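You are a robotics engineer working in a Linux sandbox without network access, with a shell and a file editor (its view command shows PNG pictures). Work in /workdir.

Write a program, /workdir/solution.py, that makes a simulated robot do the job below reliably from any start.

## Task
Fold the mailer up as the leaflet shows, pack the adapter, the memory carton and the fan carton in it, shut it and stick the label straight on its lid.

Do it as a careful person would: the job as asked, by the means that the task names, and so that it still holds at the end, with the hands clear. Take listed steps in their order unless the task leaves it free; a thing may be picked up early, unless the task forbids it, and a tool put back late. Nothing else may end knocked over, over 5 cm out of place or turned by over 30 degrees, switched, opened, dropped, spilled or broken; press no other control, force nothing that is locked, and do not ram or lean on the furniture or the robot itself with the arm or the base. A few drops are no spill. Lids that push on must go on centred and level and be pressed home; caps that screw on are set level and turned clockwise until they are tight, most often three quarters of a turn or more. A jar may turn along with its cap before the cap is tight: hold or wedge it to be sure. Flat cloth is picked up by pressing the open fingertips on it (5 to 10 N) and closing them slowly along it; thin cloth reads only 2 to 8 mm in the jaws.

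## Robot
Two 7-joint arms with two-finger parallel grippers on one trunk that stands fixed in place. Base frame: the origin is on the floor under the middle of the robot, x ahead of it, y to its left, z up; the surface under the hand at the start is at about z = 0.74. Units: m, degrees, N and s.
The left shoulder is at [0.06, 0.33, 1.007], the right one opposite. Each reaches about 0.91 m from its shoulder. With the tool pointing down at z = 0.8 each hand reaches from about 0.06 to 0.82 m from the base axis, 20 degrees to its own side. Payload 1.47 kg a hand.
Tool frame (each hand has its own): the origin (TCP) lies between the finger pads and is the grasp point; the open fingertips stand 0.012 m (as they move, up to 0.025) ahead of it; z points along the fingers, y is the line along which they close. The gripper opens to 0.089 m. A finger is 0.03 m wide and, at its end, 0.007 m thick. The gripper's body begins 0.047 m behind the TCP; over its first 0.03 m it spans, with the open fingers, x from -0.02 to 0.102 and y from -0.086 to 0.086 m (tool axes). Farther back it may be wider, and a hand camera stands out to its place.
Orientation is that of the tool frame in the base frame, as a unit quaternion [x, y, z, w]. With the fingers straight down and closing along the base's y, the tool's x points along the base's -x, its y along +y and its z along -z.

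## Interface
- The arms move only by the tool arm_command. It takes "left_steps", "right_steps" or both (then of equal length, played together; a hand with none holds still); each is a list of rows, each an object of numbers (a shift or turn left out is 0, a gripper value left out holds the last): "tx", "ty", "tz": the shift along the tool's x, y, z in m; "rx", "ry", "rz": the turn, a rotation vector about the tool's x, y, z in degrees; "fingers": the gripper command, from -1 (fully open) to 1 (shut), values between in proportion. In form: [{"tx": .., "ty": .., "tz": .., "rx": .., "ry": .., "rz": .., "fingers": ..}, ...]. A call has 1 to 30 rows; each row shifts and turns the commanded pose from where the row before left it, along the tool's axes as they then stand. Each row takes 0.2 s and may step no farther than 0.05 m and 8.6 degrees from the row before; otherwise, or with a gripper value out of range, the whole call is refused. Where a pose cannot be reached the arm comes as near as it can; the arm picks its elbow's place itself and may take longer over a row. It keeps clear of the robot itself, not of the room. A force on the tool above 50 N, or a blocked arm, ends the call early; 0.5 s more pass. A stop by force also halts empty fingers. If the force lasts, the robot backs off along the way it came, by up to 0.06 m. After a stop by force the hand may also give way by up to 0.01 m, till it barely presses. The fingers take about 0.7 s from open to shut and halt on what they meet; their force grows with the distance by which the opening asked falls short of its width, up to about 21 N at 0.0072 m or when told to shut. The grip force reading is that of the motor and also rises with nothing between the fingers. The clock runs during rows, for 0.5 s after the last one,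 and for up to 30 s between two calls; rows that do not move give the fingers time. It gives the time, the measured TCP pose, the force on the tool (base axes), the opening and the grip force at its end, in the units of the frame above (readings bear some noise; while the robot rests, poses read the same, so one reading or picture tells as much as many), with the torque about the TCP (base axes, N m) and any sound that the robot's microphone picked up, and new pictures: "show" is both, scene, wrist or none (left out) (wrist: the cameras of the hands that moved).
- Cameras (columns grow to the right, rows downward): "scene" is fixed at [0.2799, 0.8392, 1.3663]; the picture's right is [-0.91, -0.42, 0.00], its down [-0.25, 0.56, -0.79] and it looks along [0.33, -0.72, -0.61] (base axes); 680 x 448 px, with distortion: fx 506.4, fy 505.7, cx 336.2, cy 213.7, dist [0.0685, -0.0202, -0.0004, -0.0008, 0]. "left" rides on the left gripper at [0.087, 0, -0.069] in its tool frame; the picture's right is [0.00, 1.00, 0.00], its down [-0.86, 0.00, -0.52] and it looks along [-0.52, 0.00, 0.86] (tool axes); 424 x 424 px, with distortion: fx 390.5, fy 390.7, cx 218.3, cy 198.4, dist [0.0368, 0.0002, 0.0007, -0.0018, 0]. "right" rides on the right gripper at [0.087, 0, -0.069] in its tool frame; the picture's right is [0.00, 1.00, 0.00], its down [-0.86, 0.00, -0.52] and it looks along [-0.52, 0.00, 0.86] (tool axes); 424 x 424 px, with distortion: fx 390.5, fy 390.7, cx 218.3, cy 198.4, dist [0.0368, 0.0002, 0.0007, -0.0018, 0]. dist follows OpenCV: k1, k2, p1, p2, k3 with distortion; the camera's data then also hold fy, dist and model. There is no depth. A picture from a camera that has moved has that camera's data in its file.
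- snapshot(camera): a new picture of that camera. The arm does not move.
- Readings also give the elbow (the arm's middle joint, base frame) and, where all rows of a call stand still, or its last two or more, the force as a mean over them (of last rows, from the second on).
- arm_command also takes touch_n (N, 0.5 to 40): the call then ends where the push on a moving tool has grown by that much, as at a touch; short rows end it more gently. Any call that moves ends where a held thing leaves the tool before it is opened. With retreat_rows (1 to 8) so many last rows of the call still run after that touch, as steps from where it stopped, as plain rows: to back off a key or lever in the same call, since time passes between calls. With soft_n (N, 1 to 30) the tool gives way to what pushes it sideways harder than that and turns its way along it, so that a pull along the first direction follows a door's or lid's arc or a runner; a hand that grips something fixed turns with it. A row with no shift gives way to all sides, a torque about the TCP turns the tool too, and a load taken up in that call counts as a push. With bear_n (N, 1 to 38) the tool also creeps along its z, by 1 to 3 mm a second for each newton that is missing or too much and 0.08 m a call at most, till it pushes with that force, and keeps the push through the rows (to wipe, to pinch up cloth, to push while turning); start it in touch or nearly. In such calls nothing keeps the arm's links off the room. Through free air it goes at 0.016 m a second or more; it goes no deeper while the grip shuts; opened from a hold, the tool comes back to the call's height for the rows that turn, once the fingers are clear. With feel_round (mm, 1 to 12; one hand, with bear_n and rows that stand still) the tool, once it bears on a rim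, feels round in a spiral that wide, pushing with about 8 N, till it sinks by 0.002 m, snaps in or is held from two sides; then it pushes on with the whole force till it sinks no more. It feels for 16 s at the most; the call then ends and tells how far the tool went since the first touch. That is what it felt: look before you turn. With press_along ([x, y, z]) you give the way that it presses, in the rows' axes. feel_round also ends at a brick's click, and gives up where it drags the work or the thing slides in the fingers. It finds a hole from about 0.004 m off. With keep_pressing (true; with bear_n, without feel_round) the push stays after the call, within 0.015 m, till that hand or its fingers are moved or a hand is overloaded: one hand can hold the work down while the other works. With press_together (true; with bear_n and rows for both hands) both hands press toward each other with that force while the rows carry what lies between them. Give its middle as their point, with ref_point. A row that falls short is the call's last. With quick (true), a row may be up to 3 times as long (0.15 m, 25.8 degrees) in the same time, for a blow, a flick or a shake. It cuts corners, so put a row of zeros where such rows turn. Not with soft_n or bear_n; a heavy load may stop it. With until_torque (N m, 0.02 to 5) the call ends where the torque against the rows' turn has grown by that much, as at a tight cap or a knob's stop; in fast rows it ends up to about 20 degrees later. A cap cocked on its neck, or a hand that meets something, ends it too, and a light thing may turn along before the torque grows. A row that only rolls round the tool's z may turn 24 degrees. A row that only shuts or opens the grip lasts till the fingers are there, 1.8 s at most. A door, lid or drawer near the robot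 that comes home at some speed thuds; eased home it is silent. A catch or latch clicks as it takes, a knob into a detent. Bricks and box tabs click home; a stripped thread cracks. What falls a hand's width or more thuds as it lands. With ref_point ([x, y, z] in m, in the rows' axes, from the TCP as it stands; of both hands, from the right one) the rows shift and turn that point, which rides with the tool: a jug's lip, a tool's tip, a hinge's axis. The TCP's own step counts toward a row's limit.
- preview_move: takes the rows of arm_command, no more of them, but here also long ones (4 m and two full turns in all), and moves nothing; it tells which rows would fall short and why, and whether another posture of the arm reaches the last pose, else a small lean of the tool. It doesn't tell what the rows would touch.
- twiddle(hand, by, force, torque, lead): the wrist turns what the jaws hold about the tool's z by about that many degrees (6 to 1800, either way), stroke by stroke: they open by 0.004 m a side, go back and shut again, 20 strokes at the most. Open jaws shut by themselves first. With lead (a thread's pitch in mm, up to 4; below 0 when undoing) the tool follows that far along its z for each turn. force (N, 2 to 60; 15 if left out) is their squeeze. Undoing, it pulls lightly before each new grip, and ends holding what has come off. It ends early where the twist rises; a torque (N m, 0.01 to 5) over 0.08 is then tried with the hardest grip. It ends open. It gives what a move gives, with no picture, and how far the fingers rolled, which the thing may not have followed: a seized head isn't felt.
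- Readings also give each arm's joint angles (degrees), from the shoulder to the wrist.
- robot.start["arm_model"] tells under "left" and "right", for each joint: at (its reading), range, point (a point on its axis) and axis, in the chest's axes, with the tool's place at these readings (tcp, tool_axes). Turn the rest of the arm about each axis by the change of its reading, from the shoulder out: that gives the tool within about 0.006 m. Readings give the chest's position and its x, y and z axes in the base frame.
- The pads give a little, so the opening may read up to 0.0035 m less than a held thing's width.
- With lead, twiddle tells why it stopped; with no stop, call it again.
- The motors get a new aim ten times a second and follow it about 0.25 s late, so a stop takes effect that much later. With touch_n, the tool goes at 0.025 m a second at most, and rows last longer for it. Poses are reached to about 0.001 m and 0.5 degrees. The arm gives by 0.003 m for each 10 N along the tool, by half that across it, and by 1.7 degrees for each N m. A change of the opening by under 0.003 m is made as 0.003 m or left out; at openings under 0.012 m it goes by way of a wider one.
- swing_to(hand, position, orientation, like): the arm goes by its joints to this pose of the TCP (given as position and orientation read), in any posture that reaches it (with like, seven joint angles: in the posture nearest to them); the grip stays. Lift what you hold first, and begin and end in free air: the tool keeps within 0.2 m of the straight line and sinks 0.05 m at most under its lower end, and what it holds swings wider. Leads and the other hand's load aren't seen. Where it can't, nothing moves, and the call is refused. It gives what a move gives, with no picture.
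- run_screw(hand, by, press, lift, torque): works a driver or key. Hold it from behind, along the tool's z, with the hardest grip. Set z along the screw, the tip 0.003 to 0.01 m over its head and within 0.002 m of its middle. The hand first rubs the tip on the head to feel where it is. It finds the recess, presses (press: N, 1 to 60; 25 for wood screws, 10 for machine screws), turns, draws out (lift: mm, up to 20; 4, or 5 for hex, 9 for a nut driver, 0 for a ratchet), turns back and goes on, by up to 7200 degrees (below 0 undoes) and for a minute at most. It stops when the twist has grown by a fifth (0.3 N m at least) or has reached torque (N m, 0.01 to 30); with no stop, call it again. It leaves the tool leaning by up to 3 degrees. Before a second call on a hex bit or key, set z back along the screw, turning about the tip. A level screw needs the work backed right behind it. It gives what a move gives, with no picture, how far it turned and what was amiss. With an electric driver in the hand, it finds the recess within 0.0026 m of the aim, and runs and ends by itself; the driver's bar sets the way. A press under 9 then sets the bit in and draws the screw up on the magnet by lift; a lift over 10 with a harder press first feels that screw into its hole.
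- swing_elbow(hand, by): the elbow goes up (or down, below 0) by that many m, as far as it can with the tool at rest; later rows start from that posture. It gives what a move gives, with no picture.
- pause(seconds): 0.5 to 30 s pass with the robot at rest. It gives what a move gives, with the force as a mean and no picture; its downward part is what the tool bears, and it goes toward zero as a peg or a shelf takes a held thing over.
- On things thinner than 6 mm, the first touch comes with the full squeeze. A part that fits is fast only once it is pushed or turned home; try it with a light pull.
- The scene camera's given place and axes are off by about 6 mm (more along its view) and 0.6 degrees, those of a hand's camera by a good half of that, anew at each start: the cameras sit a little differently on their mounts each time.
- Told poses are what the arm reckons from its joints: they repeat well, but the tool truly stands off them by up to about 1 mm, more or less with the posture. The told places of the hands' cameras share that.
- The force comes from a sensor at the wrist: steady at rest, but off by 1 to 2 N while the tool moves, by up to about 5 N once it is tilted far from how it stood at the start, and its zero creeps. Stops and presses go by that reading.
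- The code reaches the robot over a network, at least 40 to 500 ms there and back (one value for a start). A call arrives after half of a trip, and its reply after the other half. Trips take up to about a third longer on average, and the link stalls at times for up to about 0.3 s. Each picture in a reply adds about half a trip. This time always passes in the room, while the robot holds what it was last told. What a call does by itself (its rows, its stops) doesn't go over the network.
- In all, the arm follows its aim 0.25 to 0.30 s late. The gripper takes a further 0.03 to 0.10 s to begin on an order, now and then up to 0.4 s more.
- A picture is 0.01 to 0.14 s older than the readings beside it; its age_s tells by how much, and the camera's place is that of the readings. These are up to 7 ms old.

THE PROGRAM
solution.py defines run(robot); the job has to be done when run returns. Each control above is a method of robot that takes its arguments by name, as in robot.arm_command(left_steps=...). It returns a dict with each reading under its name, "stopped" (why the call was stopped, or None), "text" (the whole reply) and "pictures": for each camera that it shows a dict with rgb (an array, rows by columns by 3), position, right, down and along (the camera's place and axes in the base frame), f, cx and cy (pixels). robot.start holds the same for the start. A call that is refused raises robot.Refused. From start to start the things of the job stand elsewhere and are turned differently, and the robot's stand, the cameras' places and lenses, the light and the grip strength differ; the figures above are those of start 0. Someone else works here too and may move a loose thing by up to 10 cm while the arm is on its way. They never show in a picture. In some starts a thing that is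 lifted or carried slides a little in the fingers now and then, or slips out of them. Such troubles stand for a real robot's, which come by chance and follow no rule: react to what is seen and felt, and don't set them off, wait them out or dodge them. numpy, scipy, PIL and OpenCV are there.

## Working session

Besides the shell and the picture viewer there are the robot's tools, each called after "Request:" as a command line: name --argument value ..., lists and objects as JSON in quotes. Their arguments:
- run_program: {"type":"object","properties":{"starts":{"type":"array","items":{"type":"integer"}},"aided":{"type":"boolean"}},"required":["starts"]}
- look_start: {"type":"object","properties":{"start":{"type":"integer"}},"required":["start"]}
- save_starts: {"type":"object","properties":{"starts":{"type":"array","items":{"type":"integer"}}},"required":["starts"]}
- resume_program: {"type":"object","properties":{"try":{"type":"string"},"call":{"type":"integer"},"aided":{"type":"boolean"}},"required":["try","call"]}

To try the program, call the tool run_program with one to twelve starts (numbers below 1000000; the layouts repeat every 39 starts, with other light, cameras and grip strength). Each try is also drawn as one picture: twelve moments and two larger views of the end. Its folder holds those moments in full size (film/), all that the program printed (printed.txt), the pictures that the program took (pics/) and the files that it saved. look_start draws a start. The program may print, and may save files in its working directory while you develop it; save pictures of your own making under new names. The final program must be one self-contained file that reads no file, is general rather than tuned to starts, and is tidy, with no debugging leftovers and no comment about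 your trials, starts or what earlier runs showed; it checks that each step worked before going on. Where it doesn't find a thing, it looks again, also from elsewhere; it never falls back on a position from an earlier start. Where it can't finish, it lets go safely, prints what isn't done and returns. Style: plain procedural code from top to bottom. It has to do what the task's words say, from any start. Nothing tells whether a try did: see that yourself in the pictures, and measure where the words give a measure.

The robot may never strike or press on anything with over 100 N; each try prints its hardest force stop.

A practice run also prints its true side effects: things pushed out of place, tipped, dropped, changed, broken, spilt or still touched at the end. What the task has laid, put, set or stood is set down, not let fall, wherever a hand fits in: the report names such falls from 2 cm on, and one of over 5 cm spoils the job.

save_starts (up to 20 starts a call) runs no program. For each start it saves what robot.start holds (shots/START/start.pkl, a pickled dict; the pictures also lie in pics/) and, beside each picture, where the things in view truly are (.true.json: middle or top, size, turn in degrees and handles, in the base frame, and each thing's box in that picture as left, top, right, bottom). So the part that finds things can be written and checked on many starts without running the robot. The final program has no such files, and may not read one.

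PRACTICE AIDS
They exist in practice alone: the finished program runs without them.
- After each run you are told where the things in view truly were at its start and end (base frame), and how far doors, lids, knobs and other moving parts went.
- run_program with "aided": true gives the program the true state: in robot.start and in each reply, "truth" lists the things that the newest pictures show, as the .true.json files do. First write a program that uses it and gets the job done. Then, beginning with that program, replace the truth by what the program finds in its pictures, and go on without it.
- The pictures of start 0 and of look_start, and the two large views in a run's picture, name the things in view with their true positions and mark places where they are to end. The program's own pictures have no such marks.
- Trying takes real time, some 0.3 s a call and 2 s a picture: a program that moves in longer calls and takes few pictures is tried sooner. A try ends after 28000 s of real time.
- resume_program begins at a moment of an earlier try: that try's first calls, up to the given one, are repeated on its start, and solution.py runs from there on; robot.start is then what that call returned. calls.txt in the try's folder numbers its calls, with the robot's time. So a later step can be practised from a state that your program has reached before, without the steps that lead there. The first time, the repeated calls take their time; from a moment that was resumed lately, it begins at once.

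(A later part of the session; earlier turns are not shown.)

Request:
run_program --starts '[3,4,13,16,28,31]' --aided true

```text
start 3: the program ran to its end; ended at 392 s after 270 calls; force stops 0; side effects: none; picture: runs/086_start3/film.png
truly, at the start (base frame, m): mailer middle [0.541, -0.109, 0.741], turned -98.0 degrees; adapter middle [0.889, 0.161, 0.758], turned -111.0 degrees; mailer inside top [0.545, -0.11, 0.743], turned -98.0 degrees; memory carton middle [0.818, 0.189, 0.754], turned -111.0 degrees; fan carton middle [0.743, 0.217, 0.755], turned -111.0 degrees; label middle [0.658, -0.451, 0.815], turned -110.0 degrees; mailer right wall top middle [0.517, -0.267, 0.741], turned to 0.0 degrees (shut 90.0, open 0.0); mailer right inner wall middle [0.512, -0.301, 0.741], turned to 0.0 degrees (shut 90.0, open 0.0); mailer right outer wall middle [0.523, -0.233, 0.741], turned to -0.0 degrees (shut 90.0, open 0.0); mailer right back ear middle [0.612, -0.237, 0.741], turned to 0.0 degrees (shut 90.0, open 0.0); mailer right front ear middle [0.436, -0.211, 0.741], turned to -0.0 degrees (shut 90.0, open 0.0); mailer right lid wing middle [0.704, -0.24, 0.741], turned to 0.0 degrees (shut 90.0, open 0.0); mailer back wall middle [0.631, -0.123, 0.741], turned to -0.0 degrees (shut 90.0, open 0.0); mailer front wall middle [0.452, -0.096, 0.741], turned to 0.0 degrees (shut 90.0, open 0.0); label feeder middle [0.692, -0.464, 0.777], turned -110.0 degrees; mailer lid middle [0.719, -0.136, 0.741], turned to -0.0 degrees (shut 90.0, open 0.0)
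truly, at the end (base frame, m): mailer middle [0.543, 0.02, 0.742], turned -84.0 degrees; adapter middle [0.889, 0.161, 0.758], turned -111.0 degrees; mailer inside top [0.547, 0.02, 0.743], turned -84.0 degrees; memory carton middle [0.818, 0.189, 0.754], turned -111.0 degrees; fan carton middle [0.743, 0.217, 0.755], turned -111.0 degrees; label middle [0.658, -0.451, 0.815], turned -110.0 degrees; mailer tuck flap middle [0.622, 0.028, 0.946], turned to 0.9 degrees (shut 90.0, open 0.0); mailer right lid wing middle [0.625, -0.078, 0.862], turned to 0.5 degrees (shut 90.0, open 0.0); mailer lid middle [0.614, 0.027, 0.861], turned to 0.6 degrees (shut 90.0, open 0.0); mailer left lid wing middle [0.603, 0.132, 0.862], turned to 0.1 degrees (shut 90.0, open 0.0); mailer right front ear middle [0.484, -0.104, 0.769], turned to -0.8 degrees (shut 90.0, open 0.0); mailer front wall middle [0.471, 0.012, 0.77], turned to 64.4 degrees (shut 90.0, open 0.0); mailer back wall middle [0.605, 0.026, 0.773], turned to 83.8 degrees (shut 90.0, open 0.0); mailer right outer wall middle [0.557, -0.105, 0.742], turned to -0.0 degrees (shut 90.0, open 0.0); mailer left front ear middle [0.459, 0.127, 0.769], turned to 0.0 degrees (shut 90.0, open 0.0); mailer right wall top middle [0.56, -0.139, 0.742], turned to 0.0 degrees (shut 90.0, open 0.0)
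truly, parts that move: mailer right wall top turns from 90 (shut) to 0 (open) degrees: 0 at the start, 0 to 0 on the way, 0 at the end; mailer right inner wall turns from 90 (shut) to 0 (open) degrees: 0 at the start, 0 to 0 on the way, 0 at the end; mailer right outer wall turns from 90 (shut) to 0 (open) degrees: -0 at the start, -0.1 to 0.4 on the way, -0 at the end; mailer right back ear turns from 90 (shut) to 0 (open) degrees: 0 at the start, -65.8 to 0.4 on the way, -31.3 at the end; mailer right front ear turns from 90 (shut) to 0 (open) degrees: -0 at the start, -1.3 to -0 on the way, -0.8 at the end; mailer right lid wing turns from 90 (shut) to 0 (open) degrees: 0 at the start, 0 to 0.5 on the way, 0.5 at the end; mailer back wall turns from 90 (shut) to 0 (open) degrees: -0 at the start, -0 to 159.3 on the way, 83.8 at the end; mailer front wall turns from 90 (shut) to 0 (open) degrees: 0 at the start, 0 to 125.4 on the way, 64.4 at the end
Stopped: the mailer has moved. Not done: fold the left side; fold the right side; pack the first item; pack the second item; pack the third item; bend the lid's left side; bend the lid's right side; shut the lid; stick the label on.

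start 4: the program ran to its end; ended at 1172 s after 751 calls; force stops 0; side effects: none; picture: runs/086_start4/film.png
truly, at the start (base frame, m): mailer middle [0.44, 0.252, 0.741], turned -107.0 degrees; adapter middle [0.477, 0.554, 0.758], turned -69.0 degrees; mailer inside top [0.443, 0.25, 0.743], turned -107.0 degrees; memory carton middle [0.406, 0.528, 0.754], turned -69.0 degrees; fan carton middle [0.33, 0.499, 0.755], turned -69.0 degrees; label middle [0.504, -0.14, 0.815], turned -74.0 degrees; mailer right inner wall middle [0.383, 0.066, 0.741], turned to 0.0 degrees (shut 90.0, open 0.0); mailer right wall top middle [0.393, 0.099, 0.741], turned to 0.0 degrees (shut 90.0, open 0.0); grey work tray middle [0.4, 0.526, 0.744], turned -69.0 degrees; mailer right outer wall middle [0.403, 0.132, 0.741], turned to -0.0 degrees (shut 90.0, open 0.0); mailer right back ear middle [0.491, 0.114, 0.741], turned to 0.0 degrees (shut 90.0, open 0.0); mailer right front ear middle [0.32, 0.167, 0.741], turned to -0.0 degrees (shut 90.0, open 0.0); mailer left front ear middle [0.388, 0.389, 0.741], turned to -0.0 degrees (shut 90.0, open 0.0); mailer left inner wall middle [0.497, 0.437, 0.741], turned to 0.0 degrees (shut 90.0, open 0.0); mailer left wall top middle [0.486, 0.404, 0.741], turned to 0.0 degrees (shut 90.0, open 0.0); mailer left outer wall middle [0.476, 0.371, 0.741], turned to -0.0 degrees (shut 90.0, open 0.0)
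truly, at the end (base frame, m): mailer middle [0.39, 0.065, 0.741], turned -109.0 degrees; mailer inside top [0.394, 0.064, 0.743], turned -109.0 degrees; memory carton middle [0.388, 0.087, 0.751], turned -20.0 degrees; fan carton middle [0.369, 0.043, 0.752], turned 160.0 degrees; label middle [0.516, -0.164, 0.815], turned -78.0 degrees; mailer left lid wing middle [0.436, 0.161, 0.841], turned to -6.3 degrees (shut 90.0, open 0.0); mailer tuck flap middle [0.335, 0.085, 0.855], turned to 72.1 degrees (shut 90.0, open 0.0); mailer left wall top middle [0.42, 0.151, 0.804], turned to 94.8 degrees (shut 90.0, open 0.0); mailer lid middle [0.4, 0.062, 0.838], turned to 52.8 degrees (shut 90.0, open 0.0); mailer left outer wall middle [0.421, 0.154, 0.773], turned to 89.6 degrees (shut 90.0, open 0.0); mailer left inner wall middle [0.418, 0.147, 0.773], turned to 85.2 degrees (shut 90.0, open 0.0); mailer right lid wing middle [0.36, -0.009, 0.82], turned to 95.4 degrees (shut 90.0, open 0.0); mailer right inner wall middle [0.327, -0.114, 0.76], turned to 24.2 degrees (shut 90.0, open 0.0); mailer front wall middle [0.335, 0.085, 0.773], turned to 91.1 degrees (shut 90.0, open 0.0); mailer right front ear middle [0.329, -0.009, 0.771], turned to 88.3 degrees (shut 90.0, open 0.0); mailer right wall top middle [0.337, -0.085, 0.746], turned to -0.7 degrees (shut 90.0, open 0.0)
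truly, parts that move: mailer right inner wall turns from 90 (shut) to 0 (open) degrees: 0 at the start, 0 to 26 on the way, 24.2 at the end; mailer right wall top turns from 90 (shut) to 0 (open) degrees: 0 at the start, -1.4 to 12.1 on the way, -0.7 at the end; mailer right outer wall turns from 90 (shut) to 0 (open) degrees: -0 at the start, -0.5 to 3.6 on the way, 3.6 at the end; mailer right back ear turns from 90 (shut) to 0 (open) degrees: 0 at the start, -73.7 to 158.3 on the way, 90.1 at the end; mailer right front ear turns from 90 (shut) to 0 (open) degrees: -0 at the start, -1.5 to 155.7 on the way, 88.3 at the end; mailer left front ear turns from 90 (shut) to 0 (open) degrees: -0 at the start, -3.1 to 155.9 on the way, 89.5 at the end; mailer left inner wall turns from 90 (shut) to 0 (open) degrees: 0 at the start, 0 to 109.9 on the way, 85.2 at the end; mailer left wall top turns from 90 (shut) to 0 (open) degrees: 0 at the start, 0 to 95.4 on the way, 94.8 at the end
Stopped: the mailer has moved. Not done: shut the lid; stick the label on.

start 13: the program ran to its end; ended at 1203 s after 689 calls; force stops 0; side effects: none; picture: runs/086_start13/film.png
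truly, at the start (base frame, m): mailer middle [0.484, 0.035, 0.741], turned -42.0 degrees; adapter middle [0.383, 0.374, 0.758], turned 113.0 degrees; mailer inside top [0.487, 0.038, 0.743], turned -42.0 degrees; memory carton middle [0.453, 0.404, 0.754], turned 113.0 degrees; fan carton middle [0.528, 0.435, 0.755], turned 113.0 degrees; label middle [0.647, -0.245, 0.815], turned -58.0 degrees; mailer front wall middle [0.424, -0.032, 0.741], turned to 0.0 degrees (shut 90.0, open 0.0); mailer right front ear middle [0.511, -0.109, 0.741], turned to -0.0 degrees (shut 90.0, open 0.0); mailer right outer wall middle [0.577, -0.049, 0.741], turned to -0.0 degrees (shut 90.0, open 0.0); mailer left front ear middle [0.338, 0.047, 0.741], turned to -0.0 degrees (shut 90.0, open 0.0); mailer back wall middle [0.545, 0.102, 0.741], turned to -0.0 degrees (shut 90.0, open 0.0); mailer left outer wall middle [0.391, 0.119, 0.741], turned to -0.0 degrees (shut 90.0, open 0.0); mailer right wall top middle [0.603, -0.072, 0.741], turned to 0.0 degrees (shut 90.0, open 0.0); mailer right back ear middle [0.63, 0.023, 0.741], turned to 0.0 degrees (shut 90.0, open 0.0); mailer left wall top middle [0.366, 0.142, 0.741], turned to 0.0 degrees (shut 90.0, open 0.0); mailer left back ear middle [0.458, 0.179, 0.741], turned to 0.0 degrees (shut 90.0, open 0.0)
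truly, at the end (base frame, m): label middle [0.513, -0.006, 0.804], turned -91.0 degrees; mailer right wall top middle [0.513, -0.075, 0.804], turned to 93.2 degrees (shut 90.0, open 0.0); mailer left wall top middle [0.515, 0.105, 0.804], turned to 91.3 degrees (shut 90.0, open 0.0); mailer right outer wall middle [0.513, -0.079, 0.773], turned to 89.6 degrees (shut 90.0, open 0.0); mailer right lid wing middle [0.514, -0.065, 0.779], turned to 95.3 degrees (shut 90.0, open 0.0); mailer right inner wall middle [0.513, -0.071, 0.773], turned to 86.1 degrees (shut 90.0, open 0.0); mailer left outer wall middle [0.515, 0.108, 0.773], turned to 89.6 degrees (shut 90.0, open 0.0); mailer left lid wing middle [0.516, 0.096, 0.779], turned to 93.0 degrees (shut 90.0, open 0.0); mailer left inner wall middle [0.515, 0.101, 0.773], turned to 88.1 degrees (shut 90.0, open 0.0); label feeder middle [0.679, -0.225, 0.777], turned -58.0 degrees; mailer lid middle [0.515, 0.015, 0.802], turned to 91.5 degrees (shut 90.0, open 0.0); mailer front wall middle [0.455, 0.016, 0.773], turned to 89.4 degrees (shut 90.0, open 0.0); grey work tray middle [0.459, 0.406, 0.744], turned 113.0 degrees; mailer tuck flap middle [0.458, 0.016, 0.772], turned to 88.1 degrees (shut 90.0, open 0.0); mailer back wall middle [0.573, 0.014, 0.773], turned to 90.8 degrees (shut 90.0, open 0.0); red plug middle [0.556, -0.489, 0.745], turned 13.0 degrees
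truly, parts that move: mailer front wall turns from 90 (shut) to 0 (open) degrees: 0 at the start, 0 to 125.2 on the way, 89.4 at the end; mailer right front ear turns from 90 (shut) to 0 (open) degrees: -0 at the start, -1.5 to 155.1 on the way, 89.5 at the end; mailer right outer wall turns from 90 (shut) to 0 (open) degrees: -0 at the start, -0.1 to 90.4 on the way, 89.6 at the end; mailer left front ear turns from 90 (shut) to 0 (open) degrees: -0 at the start, -1.5 to 159.4 on the way, 89.5 at the end; mailer back wall turns from 90 (shut) to 0 (open) degrees: -0 at the start, -0 to 159.3 on the way, 90.8 at the end; mailer left outer wall turns from 90 (shut) to 0 (open) degrees: -0 at the start, -0.8 to 90.4 on the way, 89.6 at the end; mailer right wall top turns from 90 (shut) to 0 (open) degrees: 0 at the start, -0.1 to 99.4 on the way, 93.2 at the end; mailer right back ear turns from 90 (shut) to 0 (open) degrees: 0 at the start, -65.8 to 160.4 on the way, 89.5 at the end
The mailer is folded, packed, shut and labelled.

start 16: the program ran to its end; ended at 1164 s after 684 calls; force stops 0; side effects: none; picture: runs/086_start16/film.png
truly, at the start (base frame, m): mailer middle [0.572, -0.24, 0.741], turned -107.0 degrees; adapter middle [0.826, 0.079, 0.758], turned -102.0 degrees; mailer inside top [0.575, -0.241, 0.743], turned -107.0 degrees; memory carton middle [0.752, 0.095, 0.754], turned -102.0 degrees; fan carton middle [0.673, 0.113, 0.755], turned -102.0 degrees; label middle [0.601, -0.535, 0.815], turned -81.0 degrees; mailer right front ear middle [0.452, -0.324, 0.741], turned to -0.0 degrees (shut 90.0, open 0.0); mailer front wall middle [0.485, -0.213, 0.741], turned to 0.0 degrees (shut 90.0, open 0.0); mailer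 right outer wall middle [0.534, -0.359, 0.741], turned to -0.0 degrees (shut 90.0, open 0.0); mailer right wall top middle [0.524, -0.392, 0.741], turned to 0.0 degrees (shut 90.0, open 0.0); mailer right inner wall middle [0.514, -0.425, 0.741], turned to 0.0 degrees (shut 90.0, open 0.0); mailer right back ear middle [0.622, -0.377, 0.741], turned to 0.0 degrees (shut 90.0, open 0.0); mailer left front ear middle [0.521, -0.102, 0.741], turned to -0.0 degrees (shut 90.0, open 0.0); mailer back wall middle [0.658, -0.267, 0.741], turned to -0.0 degrees (shut 90.0, open 0.0); mailer left outer wall middle [0.609, -0.12, 0.741], turned to -0.0 degrees (shut 90.0, open 0.0); mailer left wall top middle [0.619, -0.087, 0.741], turned to 0.0 degrees (shut 90.0, open 0.0)
truly, at the end (base frame, m): label middle [0.585, -0.117, 0.804], turned -91.0 degrees; mailer right wall top middle [0.584, -0.187, 0.805], turned to 89.4 degrees (shut 90.0, open 0.0); mailer left wall top middle [0.586, -0.007, 0.805], turned to 81.8 degrees (shut 90.0, open 0.0); mailer right outer wall middle [0.584, -0.191, 0.773], turned to 89.6 degrees (shut 90.0, open 0.0); mailer right lid wing middle [0.585, -0.177, 0.779], turned to 94.2 degrees (shut 90.0, open 0.0); mailer right inner wall middle [0.584, -0.183, 0.774], turned to 89.9 degrees (shut 90.0, open 0.0); mailer left outer wall middle [0.586, -0.004, 0.773], turned to 89.6 degrees (shut 90.0, open 0.0); mailer left lid wing middle [0.587, -0.017, 0.779], turned to 94.4 degrees (shut 90.0, open 0.0); mailer left inner wall middle [0.586, -0.011, 0.774], turned to 97.5 degrees (shut 90.0, open 0.0); label feeder middle [0.638, -0.529, 0.777], turned -81.0 degrees; mailer lid middle [0.586, -0.097, 0.802], turned to 91.5 degrees (shut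 90.0, open 0.0); mailer front wall middle [0.526, -0.097, 0.773], turned to 89.4 degrees (shut 90.0, open 0.0); mailer tuck flap middle [0.529, -0.097, 0.772], turned to 88.1 degrees (shut 90.0, open 0.0); mailer back wall middle [0.644, -0.098, 0.773], turned to 90.8 degrees (shut 90.0, open 0.0); grey work tray middle [0.746, 0.097, 0.744], turned -102.0 degrees
truly, parts that move: mailer right front ear turns from 90 (shut) to 0 (open) degrees: -0 at the start, -1.5 to 154.4 on the way, 89.5 at the end; mailer front wall turns from 90 (shut) to 0 (open) degrees: 0 at the start, 0 to 125 on the way, 89.4 at the end; mailer right outer wall turns from 90 (shut) to 0 (open) degrees: -0 at the start, -0.1 to 90.4 on the way, 89.6 at the end; mailer right wall top turns from 90 (shut) to 0 (open) degrees: 0 at the start, 0 to 99.5 on the way, 89.4 at the end; mailer right inner wall turns from 90 (shut) to 0 (open) degrees: 0 at the start, 0 to 109.2 on the way, 89.9 at the end; mailer right back ear turns from 90 (shut) to 0 (open) degrees: 0 at the start, -72.9 to 159.2 on the way, 89.5 at the end; mailer left front ear turns from 90 (shut) to 0 (open) degrees: -0 at the start, -1.4 to 157.4 on the way, 89.5 at the end; mailer back wall turns from 90 (shut) to 0 (open) degrees: -0 at the start, -0 to 160.8 on the way, 90.8 at the end
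The mailer is folded, packed, shut and labelled.

start 28: the program ran to its end; ended at 619 s after 310 calls; force stops 1, the hardest at 57 N; side effects: none; picture: runs/086_start28/film.png
truly, at the start (base frame, m): mailer middle [0.434, -0.17, 0.741], turned -115.0 degrees; adapter middle [0.666, 0.116, 0.758], turned -115.0 degrees; mailer inside top [0.437, -0.172, 0.743], turned -115.0 degrees; memory carton middle [0.597, 0.148, 0.754], turned -115.0 degrees; fan carton middle [0.524, 0.182, 0.755], turned -115.0 degrees; label middle [0.432, -0.432, 0.815], turned -139.0 degrees; mailer right back ear middle [0.465, -0.313, 0.741], turned to 0.0 degrees (shut 90.0, open 0.0); mailer right outer wall middle [0.381, -0.283, 0.741], turned to -0.0 degrees (shut 90.0, open 0.0); mailer right wall top middle [0.366, -0.315, 0.741], turned to 0.0 degrees (shut 90.0, open 0.0); mailer back wall middle [0.516, -0.209, 0.741], turned to -0.0 degrees (shut 90.0, open 0.0); mailer right inner wall middle [0.351, -0.346, 0.741], turned to 0.0 degrees (shut 90.0, open 0.0); mailer right front ear middle [0.304, -0.237, 0.741], turned to -0.0 degrees (shut 90.0, open 0.0); mailer left inner wall middle [0.516, 0.006, 0.741], turned to 0.0 degrees (shut 90.0, open 0.0); label feeder middle [0.456, -0.46, 0.777], turned -139.0 degrees; grey work tray middle [0.592, 0.15, 0.744], turned -115.0 degrees; mailer right lid wing middle [0.552, -0.342, 0.741], turned to 0.0 degrees (shut 90.0, open 0.0)
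truly, at the end (base frame, m): mailer middle [0.438, -0.107, 0.742], turned -79.0 degrees; adapter middle [0.666, 0.116, 0.758], turned -115.0 degrees; mailer inside top [0.442, -0.106, 0.743], turned -79.0 degrees; memory carton middle [0.597, 0.148, 0.754], turned -115.0 degrees; fan carton middle [0.524, 0.182, 0.755], turned -115.0 degrees; label middle [0.432, -0.432, 0.815], turned -139.0 degrees; mailer tuck flap middle [0.494, -0.096, 0.947], turned to -0.7 degrees (shut 90.0, open 0.0); mailer left lid wing middle [0.476, 0.007, 0.863], turned to 0.5 degrees (shut 90.0, open 0.0); mailer right lid wing middle [0.514, -0.2, 0.863], turned to 0.1 degrees (shut 90.0, open 0.0); mailer lid middle [0.495, -0.096, 0.862], turned to 0.1 degrees (shut 90.0, open 0.0); mailer left front ear middle [0.375, -0.026, 0.78], turned to 88.2 degrees (shut 90.0, open 0.0); mailer right front ear middle [0.389, -0.234, 0.769], turned to -1.0 degrees (shut 90.0, open 0.0); mailer left back ear middle [0.454, -0.012, 0.771], turned to 89.8 degrees (shut 90.0, open 0.0); mailer left inner wall middle [0.403, 0.084, 0.743], turned to 1.1 degrees (shut 90.0, open 0.0); mailer left wall top middle [0.409, 0.051, 0.742], turned to 1.0 degrees (shut 90.0, open 0.0); mailer front wall middle [0.367, -0.12, 0.77], turned to 65.2 degrees (shut 90.0, open 0.0)
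truly, parts that move: mailer right back ear turns from 90 (shut) to 0 (open) degrees: 0 at the start, -73.4 to 0.4 on the way, -38.7 at the end; mailer right outer wall turns from 90 (shut) to 0 (open) degrees: -0 at the start, -0.1 to 2.1 on the way, 0 at the end; mailer right wall top turns from 90 (shut) to 0 (open) degrees: 0 at the start, 0 to 0.1 on the way, -0 at the end; mailer back wall turns from 90 (shut) to 0 (open) degrees: -0 at the start, -0 to 160.9 on the way, 90.6 at the end; mailer right inner wall turns from 90 (shut) to 0 (open) degrees: 0 at the start, 0 to 0.1 on the way, 0.1 at the end; mailer right front ear turns from 90 (shut) to 0 (open) degrees: -0 at the start, -1.4 to -0 on the way, -1 at the end; mailer left inner wall turns from 90 (shut) to 0 (open) degrees: 0 at the start, 0 to 2.4 on the way, 1.1 at the end; mailer right lid wing turns from 90 (shut) to 0 (open) degrees: 0 at the start, 0 to 0.5 on the way, 0.1 at the end
Stopped: the mailer was not found. Not done: fold the left side; fold the right side; pack the first item; pack the second item; pack the third item; bend the lid's left side; bend the lid's right side; shut the lid; stick the label on.

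start 31: the program ran to its end; ended at 433 s after 271 calls; force stops 0; side effects: none; picture: runs/086_start31/film.png
truly, at the start (base frame, m): mailer middle [0.534, -0.151, 0.741], turned -101.0 degrees; adapter middle [0.592, 0.186, 0.758], turned 63.0 degrees; mailer inside top [0.538, -0.151, 0.743], turned -101.0 degrees; memory carton middle [0.66, 0.151, 0.754], turned 63.0 degrees; fan carton middle [0.732, 0.114, 0.755], turned 63.0 degrees; label middle [0.665, -0.487, 0.815], turned -64.0 degrees; mailer right front ear middle [0.424, -0.247, 0.741], turned to -0.0 degrees (shut 90.0, open 0.0); mailer front wall middle [0.446, -0.133, 0.741], turned to 0.0 degrees (shut 90.0, open 0.0); mailer right outer wall middle [0.51, -0.273, 0.741], turned to -0.0 degrees (shut 90.0, open 0.0); mailer right wall top middle [0.503, -0.307, 0.741], turned to 0.0 degrees (shut 90.0, open 0.0); mailer right inner wall middle [0.497, -0.341, 0.741], turned to 0.0 degrees (shut 90.0, open 0.0); mailer left inner wall middle [0.572, 0.04, 0.741], turned to 0.0 degrees (shut 90.0, open 0.0); mailer left front ear middle [0.469, -0.019, 0.741], turned to -0.0 degrees (shut 90.0, open 0.0); mailer right back ear middle [0.599, -0.282, 0.741], turned to 0.0 degrees (shut 90.0, open 0.0); mailer left wall top middle [0.565, 0.006, 0.741], turned to 0.0 degrees (shut 90.0, open 0.0); mailer back wall middle [0.623, -0.168, 0.741], turned to -0.0 degrees (shut 90.0, open 0.0)
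truly, at the end (base frame, m): mailer middle [0.516, -0.125, 0.742], turned -84.0 degrees; adapter middle [0.592, 0.186, 0.758], turned 63.0 degrees; mailer inside top [0.52, -0.125, 0.743], turned -84.0 degrees; label middle [0.665, -0.487, 0.815], turned -64.0 degrees; mailer tuck flap middle [0.593, -0.118, 0.946], turned to 0.9 degrees (shut 90.0, open 0.0); mailer right lid wing middle [0.596, -0.223, 0.862], turned to 0.7 degrees (shut 90.0, open 0.0); mailer lid middle [0.586, -0.118, 0.861], turned to 0.4 degrees (shut 90.0, open 0.0); mailer left lid wing middle [0.575, -0.014, 0.862], turned to 0.4 degrees (shut 90.0, open 0.0); mailer right front ear middle [0.455, -0.248, 0.768], turned to -1.1 degrees (shut 90.0, open 0.0); mailer front wall middle [0.443, -0.133, 0.77], turned to 64.2 degrees (shut 90.0, open 0.0); mailer back wall middle [0.577, -0.119, 0.773], turned to 84.2 degrees (shut 90.0, open 0.0); mailer right back ear middle [0.602, -0.229, 0.77], turned to -32.5 degrees (shut 90.0, open 0.0); mailer right outer wall middle [0.528, -0.25, 0.742], turned to 0.0 degrees (shut 90.0, open 0.0); mailer left front ear middle [0.432, -0.017, 0.769], turned to -0.0 degrees (shut 90.0, open 0.0); mailer right wall top middle [0.531, -0.284, 0.742], turned to -0.0 degrees (shut 90.0, open 0.0); mailer left inner wall middle [0.496, 0.068, 0.742], turned to 0.1 degrees (shut 90.0, open 0.0)
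truly, parts that move: mailer right front ear turns from 90 (shut) to 0 (open) degrees: -0 at the start, -1.5 to -0 on the way, -1.1 at the end; mailer front wall turns from 90 (shut) to 0 (open) degrees: 0 at the start, 0 to 125 on the way, 64.2 at the end; mailer right outer wall turns from 90 (shut) to 0 (open) degrees: -0 at the start, -0.1 to 0.5 on the way, 0 at the end; mailer right wall top turns from 90 (shut) to 0 (open) degrees: 0 at the start, 0 to 0 on the way, -0 at the end; mailer right inner wall turns from 90 (shut) to 0 (open) degrees: 0 at the start, 0 to 0 on the way, -0 at the end; mailer left inner wall turns from 90 (shut) to 0 (open) degrees: 0 at the start, 0 to 0.1 on the way, 0.1 at the end; mailer left front ear turns from 90 (shut) to 0 (open) degrees: -0 at the start, -0 to -0 on the way, -0 at the end; mailer right back ear turns from 90 (shut) to 0 (open) degrees: 0 at the start, -68.3 to 0.3 on the way, -32.5 at the end
Stopped: the mailer has moved. Not done: fold the left side; fold the right side; pack the first item; pack the second item; pack the third item; bend the lid's left side; bend the lid's right side; shut the lid; stick the label on.
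```

```bash
cd /workdir && ./lg 45
```

```text
--- 086_start13
enter -1 cost 6.8 [62 -76 11 170 132 -38 -107]
c113 box [484 36] -42.2 sh0.97 
c136 box [409 -16] -61.1 sh0.98 
c158 box [406 -2] -80.9 sh0.98 
c180 box [404 -1] -89.6 sh0.98 
c210 box [482 46] -91.3 sh0.97 BW=40/ FW=64/ 
== crease_walls c210 1.7/0.0/97 0.8/-0.1/98 0.8/-0.1/98 0.4/-0.0/99
c246 box [479 46] -90.5 sh0.96 BW=94/ FW=58/ LBE=-32/-32 RBE=-30/-32 
== overbend_back c246 0.6/0.0/96
TROUBLE c255 the mailer has moved fold_side confirm 0.7/0.4/96 8.9/2.2/56
 # 1 trouble BW=89 FW=89 [1 1 2] 0 0
c269 box [508 56] -86.0 sh0.59 err [-0.5 4.5] -0.0 BW=94/88 FW=58/64 
TROUBLE c278 the mailer has moved fold_side confirm 3.4/1.4/58 9.9/3.1/47
 # 2 trouble BW=86 FW=88 [0 1 3] 0 1
c292 box [507 57] -85.9 sh0.60 err [-0.5 3.7] 0.1 BW=94/86 FW=58/64 
 c332 l [-87 -19 72] F [0 -1 1] w0.0 click, click
c346 box [490 59] -91.5 sh0.97 L=1/1 LOW=89/90 
== fold_side c346 0.2/0.0/59 4.6/1.1/49
enter 1 cost 7.2 [-18 -24 27 127 43 75 86]
 c382 r [87 -19 71] F [0 -1 0] w0.0 click, click
c398 box [498 22] -91.1 sh0.99 L=1/1 ROW=90/90 
== fold_side c398 0.7/-0.0/98 3.0/-0.3/87
c409 adapter 0.84 [-351 -120 31] -156 err [1.1 0.8 0.7] -0.0
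pre 0.79 [-0.1 -0.5 0]
c433 box [499 22] -91.2 sh0.99 
c440 adapter 0.91 [-50 1 29] 89 err [1.2 0 1.9] 0.1
== pack_next c440 0.5/-0.1/99
c475 box [499 22] -91.1 sh0.98 
c482 memory carton 1.00 [-8 0 21] 89 err [0.8 0.2 1] 0.0
== pack_next c482 0.4/-0.1/98
c514 box [499 23] -91.1 sh0.98 
c521 fan carton 1.00 [40 0 21] 90 err [0.8 0.4 0] -0.0
== pack_next c521 0.6/-0.2/98
c559 box [499 22] -91.2 sh0.99 L=1/1 LLW=90/94 TF=71/74 
== bend_lid c559 1.2/0.1/95
c586 box [499 22] -91.7 sh1.00 L=-1/-1 RLW=102/95 TF=72/74 
== bend_lid c586 1.0/0.0/100
c613 box [504 23] -91.8 sh1.00 L=93/91 RLW=102/95 
== shut_lid c613 0.6/0.3/100
hold (1, 50, 1) 5.7
peeled [-0.2 0.5 0] 0.3
c681 box [514 16] -91.0 sh1.00 L=84/92 RLW=102/95 
 # 3 end [1 0 1] 0 0
c687 label 1.00 [20 -2 66] 180 err [-1 1.5 0] -0.2
== stick_label c689 0.2/-0.2/96
--- 086_start16
c173 box [550 -187] -92.0 sh0.96 BW=37/ FW=64/ 
== crease_walls c173 1.0/0.1/98 1.0/0.2/97 0.5/-0.1/98
c209 box [554 -188] -91.4 sh0.96 BW=97/ FW=55/ LBE=-36/-37 RBE=-36/-37 
== overbend_back c209 0.1/-0.1/97
TROUBLE c218 the mailer has moved fold_side confirm 0.3/0.3/95 9.1/3.6/55
 # 1 trouble BW=92 FW=90 [0 0 2] 0 0
c232 box [569 -193] -85.2 sh0.49 err [1 6.7] 1.8 BW=97/91 FW=55/64 
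c240 box [566 -193] -86.5 sh0.60 err [0.1 4.2] 0.5 BW=97/91 FW=55/64 
 c280 l [-87 -20 72] F [-1 1 2] w0.0 click, click
c294 box [550 -190] -92.4 sh0.97 L=-3/-1 LIW=90/98 LOW=89/90 LWT=90/82 
== fold_side c294 0.9/0.5/54 5.1/1.2/61
 c330 r [87 -19 72] F [0 -1 1] w0.0 click, click
c346 box [570 -89] -91.4 sh0.97 L=-1/-1 LIW=90/98 LWT=90/82 ROW=91/90 
== fold_side c346 0.0/-0.0/100 3.3/-0.1/97
c381 box [569 -87] -90.8 sh0.97 LIW=90/98 LLW=0/5 LWT=90/82 
c388 fan carton 1.00 [-42 2 22] 90 err [-0.4 0.6 1.1] -0.2
== pack_next c388 0.4/0.0/100
set [17.6 0.7 12.5] [16.9 0 7.6] 40.3 10.4
c423 box [569 -87] -90.8 sh0.96 LIW=90/98 LLW=0/5 LWT=90/82 
c430 memory carton 1.00 [4 1 21] 90 err [-0.3 0 1.5] 0.2
== pack_next c430 0.3/-0.0/100
c441 adapter 0.75 [-169 255 31] -11 err [0.2 0 0.6] -0.2
enter -1 cost 8.2 [-16 24 39 97 -44 20 35]
c457 adapter 0.81 [-195 139 31] -14 err [-0.8 -0.4 1.2] -0.1
c478 box [569 -89] -90.7 sh0.97 LLW=0/5 LWT=90/82 
c485 adapter 0.95 [46 0 28] -90 err [-0.2 -0.1 1.1] 0.1
== pack_next c485 0.7/0.1/100
c523 box [570 -89] -90.4 sh1.00 L=1/0 LIW=90/98 LLW=99/94 LWT=90/82 TF=71/74 
== bend_lid c523 0.8/0.2/97
c550 box [570 -89] -90.5 sh1.00 L=0/-1 LIW=90/98 LLW=99/93 LWT=90/82 RLW=97/94 TF=72/74 
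== bend_lid c550 0.7/-0.2/100
c577 box [575 -89] -90.3 sh1.00 L=93/ LIW=90/98 LLW=99/94 LWT=90/82 
== shut_lid c577 0.8/-0.2/100
hold (1, 25, -1) 4.2
peeled [-0.8 0.3 -6] 2.2
TROUBLE c594 the label does not come off its feeder stick_label peel_label
 # 2 trouble BW=91 L=91
c608 box [575 -89] -90.4 sh1.00 LIW=90/98 LLW=99/94 LWT=90/82 
c620 label 0.82 [447 30 77] 9 err [0.2 0.3 2] 0.1
hold (1, 25, -1) 4.2
peeled [0.4 0.2 0.1] 0.4
c676 box [586 -97] -90.4 sh1.00 L=87/92 LIW=90/98 LLW=99/94 LWT=90/82 
 # 3 end 
c682 label 1.00 [19 0 66] 179 err [0.5 0.8 0] 0.0
== stick_label c684 1.3/-0.8/94
--- 086_start28
c44 box [433 -169] -115.1 sh0.96 edge 326 -15 8.0
== survey c46
c57 adapter 0.83 [-357 88 31] 0 err [-1.3 0 0.9] 0.0
c98 box [434 -170] -115.0 sh0.96 
c120 box [391 -113] -102.9 sh0.96 
c142 box [383 -104] -92.4 sh0.97 
c172 box [424 -101] -83.9 sh0.96 BW=39/ FW=65/ 
== crease_walls c172 1.3/0.1/98 1.1/0.2/97 0.8/-0.1/97
c208 box [425 -102] -83.8 sh0.97 BW=98/ FW=56/ LBE=-38/-39 RBE=-38/-39 
== overbend_back c208 0.7/-0.1/97
enter 1 cost 10.8 [62 -46 -61 121 172 -54 -103]
enter -1 cost 6.8 [23 -6 -11 113 -150 -66 -82]
 STOP c221 stopped in row 29 (left hand): the force on the tool passed its limit at 57 N (the readings are from after the stop); the commanded pose is now the measured one
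TROUBLE c221 a hand met something fold_side fold_ears path 0.6/0.1/98 4.8/2.6/61
 # 1 trouble BW=106 FW=92 LBE=28 LIW=2 LOW=-8 LWT=2 ROW=2 [54 -8 5] -5 2
c238 box [402 -163] -83.6 sh0.67 err [-0.6 2.5] 0.4 FW=56/65 
enter 1 cost 10.0 [58 -49 -65 117 172 -60 -111]
enter -1 cost 6.8 [23 -6 -11 113 -150 -66 -82]
enter -1 cost 6.7 [-20 -59 22 158 72 74 -13]
TROUBLE c266 it found no way there; nothing moved fold_side roll_side enter f call _answer 1.9/0.6/70 3.9/2.7/53
 # 2 trouble BW=91 FW=90 LFE=88 [1 -1 2] 0 0
c280 box [446 -105] -77.3 sh0.38 err [0.1 8.5] 1.7 BW=98/91 FW=56/65 LBE=-38/90 LFE=0/88 
c288 box [441 -105] -79.3 sh0.55 err [-1.1 2.9] -0.3 BW=98/91 FW=56/65 LBE=-38/90 LFE=0/88 
TROUBLE c288 the mailer was not found locate
 # 3 trouble [5 13 2] 5 0
c299 box [446 -104] -77.6 sh0.39 err [-1 8.2] 1.4 FW=56/65 LBE=-38/90 LFE=0/88 
c307 box [441 -105] -79.3 sh0.55 err [-1.4 2.8] -0.3 FW=56/65 LBE=-38/90 LFE=0/88 
TROUBLE c307 the mailer was not found locate
 # 4 trouble [5 13 2] 5 0
GAVE UP
--- 086_start3
c44 box [541 -109] -98.5 sh0.95 edge 428 -6 7.9
== survey c46
c57 adapter 0.75 [-320 303 31] -12 err [-0.8 1.4 0.8] 0.1
c98 box [541 -108] -98.6 sh0.97 
c120 box [487 -44] -94.8 sh0.97 
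enter -1 cost 10.6 [-3 -39 17 149 38 38 -111]
c150 box [523 -23] -90.3 sh0.93 BW=37/ FW=65/ 
== crease_walls c150 0.1/0.2/98 0.1/0.2/96
c186 box [522 -23] -90.9 sh0.92 BW=94/ FW=58/ LBE=-30/-32 RBE=-30/-32 
== overbend_back c186 0.6/-0.3/97
TROUBLE c195 the mailer has moved fold_side confirm 1.4/0.9/93 8.3/2.1/31
 # 1 trouble BW=90 FW=90 [2 1 2] 0 0
c209 box [550 19] -84.6 sh0.55 err [0.2 4.7] 0.4 BW=94/88 FW=58/64 
TROUBLE c218 the mailer has moved fold_side confirm 3.1/2.4/57 11.3/4.0/51
 # 2 trouble BW=86 FW=88 RBE=-31 [0 1 3] 0 1
c232 box [547 20] -83.9 sh0.57 err [0.1 4.4] 0.1 BW=94/86 FW=58/64 
TROUBLE c241 the mailer has moved fold_side confirm 3.8/2.5/49 11.6/4.1/42
 # 3 trouble FW=88 RBE=-31 [0 1 3] 0 2
c255 box [547 20] -83.4 sh0.57 err [0.5 4.9] 0.6 BW=94/84 FW=58/64 
TROUBLE c264 the mailer has moved fold_side confirm 2.8/2.1/46 12.9/4.6/44
 # 4 trouble FW=88 RBE=-31 [-1 1 3] 0 1
GAVE UP
--- 086_start31
c44 box [534 -151] -101.2 sh0.96 edge 416 -6 10.8
== survey c46
c90 label 0.84 [304 194 77] 37 err [0.1 -0.3 1.3] -0.3
c98 box [534 -151] -101.2 sh0.98 
c121 box [462 -109] -94.5 sh0.98 
c151 box [501 -120] -90.3 sh0.95 BW=38/ FW=65/ 
== crease_walls c151 1.5/0.1/99 1.0/-0.1/97
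c187 box [499 -121] -90.9 sh0.96 BW=94/ FW=57/ LBE=-32/-33 RBE=-33/-33 
== overbend_back c187 0.8/-0.2/98
TROUBLE c196 the mailer has moved fold_side confirm 0.7/0.3/94 11.6/4.2/55
 # 1 trouble BW=90 FW=90 [-1 1 2] 0 0
c210 box [519 -127] -84.9 sh0.57 err [0.9 2.9] 0.1 BW=94/88 FW=57/64 
TROUBLE c219 the mailer has moved fold_side confirm 3.8/2.5/57 8.5/3.7/48
 # 2 trouble BW=87 FW=88 [0 0 3] 0 1
c233 box [519 -127] -84.6 sh0.55 err [1.8 2.7] 0.4 BW=94/86 FW=57/64 
TROUBLE c242 the mailer has moved fold_side confirm 0.5/1.3/50 8.2/3.8/48
 # 3 trouble FW=89 [-2 0 2] 0 1
c256 box [518 -128] -84.1 sh0.56 err [1.9 2.5] -0.1 BW=94/85 FW=57/64 
TROUBLE c265 the mailer has moved fold_side confirm 0.9/1.0/54 9.0/3.8/45
 # 4 trouble FW=89 [-2 0 2] 0 0
GAVE UP
--- 086_start4
c396 box [491 121] -90.4 sh0.84 RIW=90/26 
c403 adapter 0.64 [-45 -2 45] -90 err [-3.2 -5.2 17.7] 0.2
TROUBLE c403 the adapter is not in the box pack_next 0.4/-0.1/85
 # 2 trouble BW=89 FW=91 LIW=94 [0 0 1] -1 0
c414 box [491 121] -90.4 sh0.83 RIW=90/26 
c421 adapter 0.65 [-44 -2 44] -91 err [-3 -5.4 17.4] 0.0
c425 adapter 0.32 [-366 -164 31] -54 err [-163.4 317.4 4.2] 37.0
c429 adapter 0.51 [-327 348 30] 72 err [348.2 275.4 3] -17.0
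c433 adapter 0.45 [-237 328 30] -108 err [328.2 185.4 3] -17.0
c437 adapter 0.41 [-379 -97 30] 108 err [-96.8 330.4 3] 19.0
c441 adapter 0.43 [-377 293 30] -78 err [293.2 325.4 3] 13.0
c452 adapter 0.16 [-50 -11 10] 83 err [6.2 1.9 -16.8] 0.9
TROUBLE c452 the adapter was not found pack_next within_reach find_thing
 # 3 trouble BW=91 L=4 LBE=90 [1 -27 1] -8 0
c463 box [458 121] -97.2 sh0.39 err [0.7 -5.8] 0.8 RIW=90/26 RWT=90/0 
c471 box [463 121] -97.8 sh0.60 RIW=90/26 ROW=94/3 RWT=90/0 
c478 adapter 0.88 [-50 3 31] -91 err [-1.6 0.8 4] 0.3
== pack_next c478
c514 box [461 114] -99.3 sh0.62 err [0.2 -2.7] 0.7 RIW=90/26 RWT=90/0 
c521 memory carton 1.00 [-14 0 19] 90 err [-0.7 -0.1 -0.6] 0.4
== pack_next c521 1.3/-0.0/58
c553 box [461 114] -99.1 sh0.63 err [0.2 -2.8] 0.9 RIW=90/26 RWT=90/0 
c560 fan carton 1.00 [34 -2 23] -90 err [-2 0.5 1.5] -0.2
== pack_next c560 0.3/-0.1/52
 c581 l [-57 55 127] e [-9 1 1] F [-12 1 2] w27.2 
c598 box [461 116] -98.9 sh0.85 L=6/4 LLW=92/49 RIW=90/26 RWT=90/0 TF=71/73 
== bend_lid c598 1.6/-0.5/71
c625 box [461 116] -98.9 sh0.87 L=1/2 LLW=92/48 RIW=90/26 RLW=86/96 RWT=90/0 TF=72/73 
== bend_lid c625 4.5/-0.4/79
 c638 r [28 -40 87] e [-2 -1 10] F [6 -4 16] w32.6 
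c653 box [410 70] -101.8 sh0.88 L=3/5 LLW=92/22 RIW=90/24 RLW=86/95 ROW=94/2 RWT=90/-1 
TROUBLE c653 the card has sprung back shut_lid check_creases 1.9/-0.3/87
 # 4 trouble [0 -1 1] 0 0
c664 box [409 70] -101.8 sh0.85 LLW=92/22 RIW=90/24 RLW=86/95 ROW=94/2 RWT=90/-1 
c693 box [390 73] -104.0 sh0.72 L=41/52 LLW=92/-6 RIW=90/24 RLW=86/95 ROW=94/3 RWT=90/-1 
TROUBLE c693 the card has sprung back shut_lid check_creases 2.1/-0.2/85
 # 5 trouble [1 1 1] 0 0
c704 box [389 73] -103.9 sh0.71 L=41/52 LLW=92/-6 RIW=90/24 RLW=86/95 ROW=94/3 RWT=90/-1 
c731 box [389 67] -109.4 sh0.67 L=41/53 LLW=92/-6 RIW=90/24 RLW=86/95 ROW=94/4 RWT=90/-1 TF=90/72 
TROUBLE c731 the card has sprung back shut_lid check_creases 5.3/0.1/67
 # 6 trouble [1 2 1] 0 0
c742 box [388 66] -109.6 sh0.65 err [-0.4 -2.1] -0.6 L=41/53 LLW=92/-6 RIW=90/24 RLW=86/95 ROW=94/4 RWT=90/-1 TF=90/72 
TROUBLE c745 the mailer has moved shut_lid pin confirm 25.2/0.9/54
 # 7 trouble BW=91 FW=91 LIW=85 [0 2 1] 1 0
GAVE UP
```

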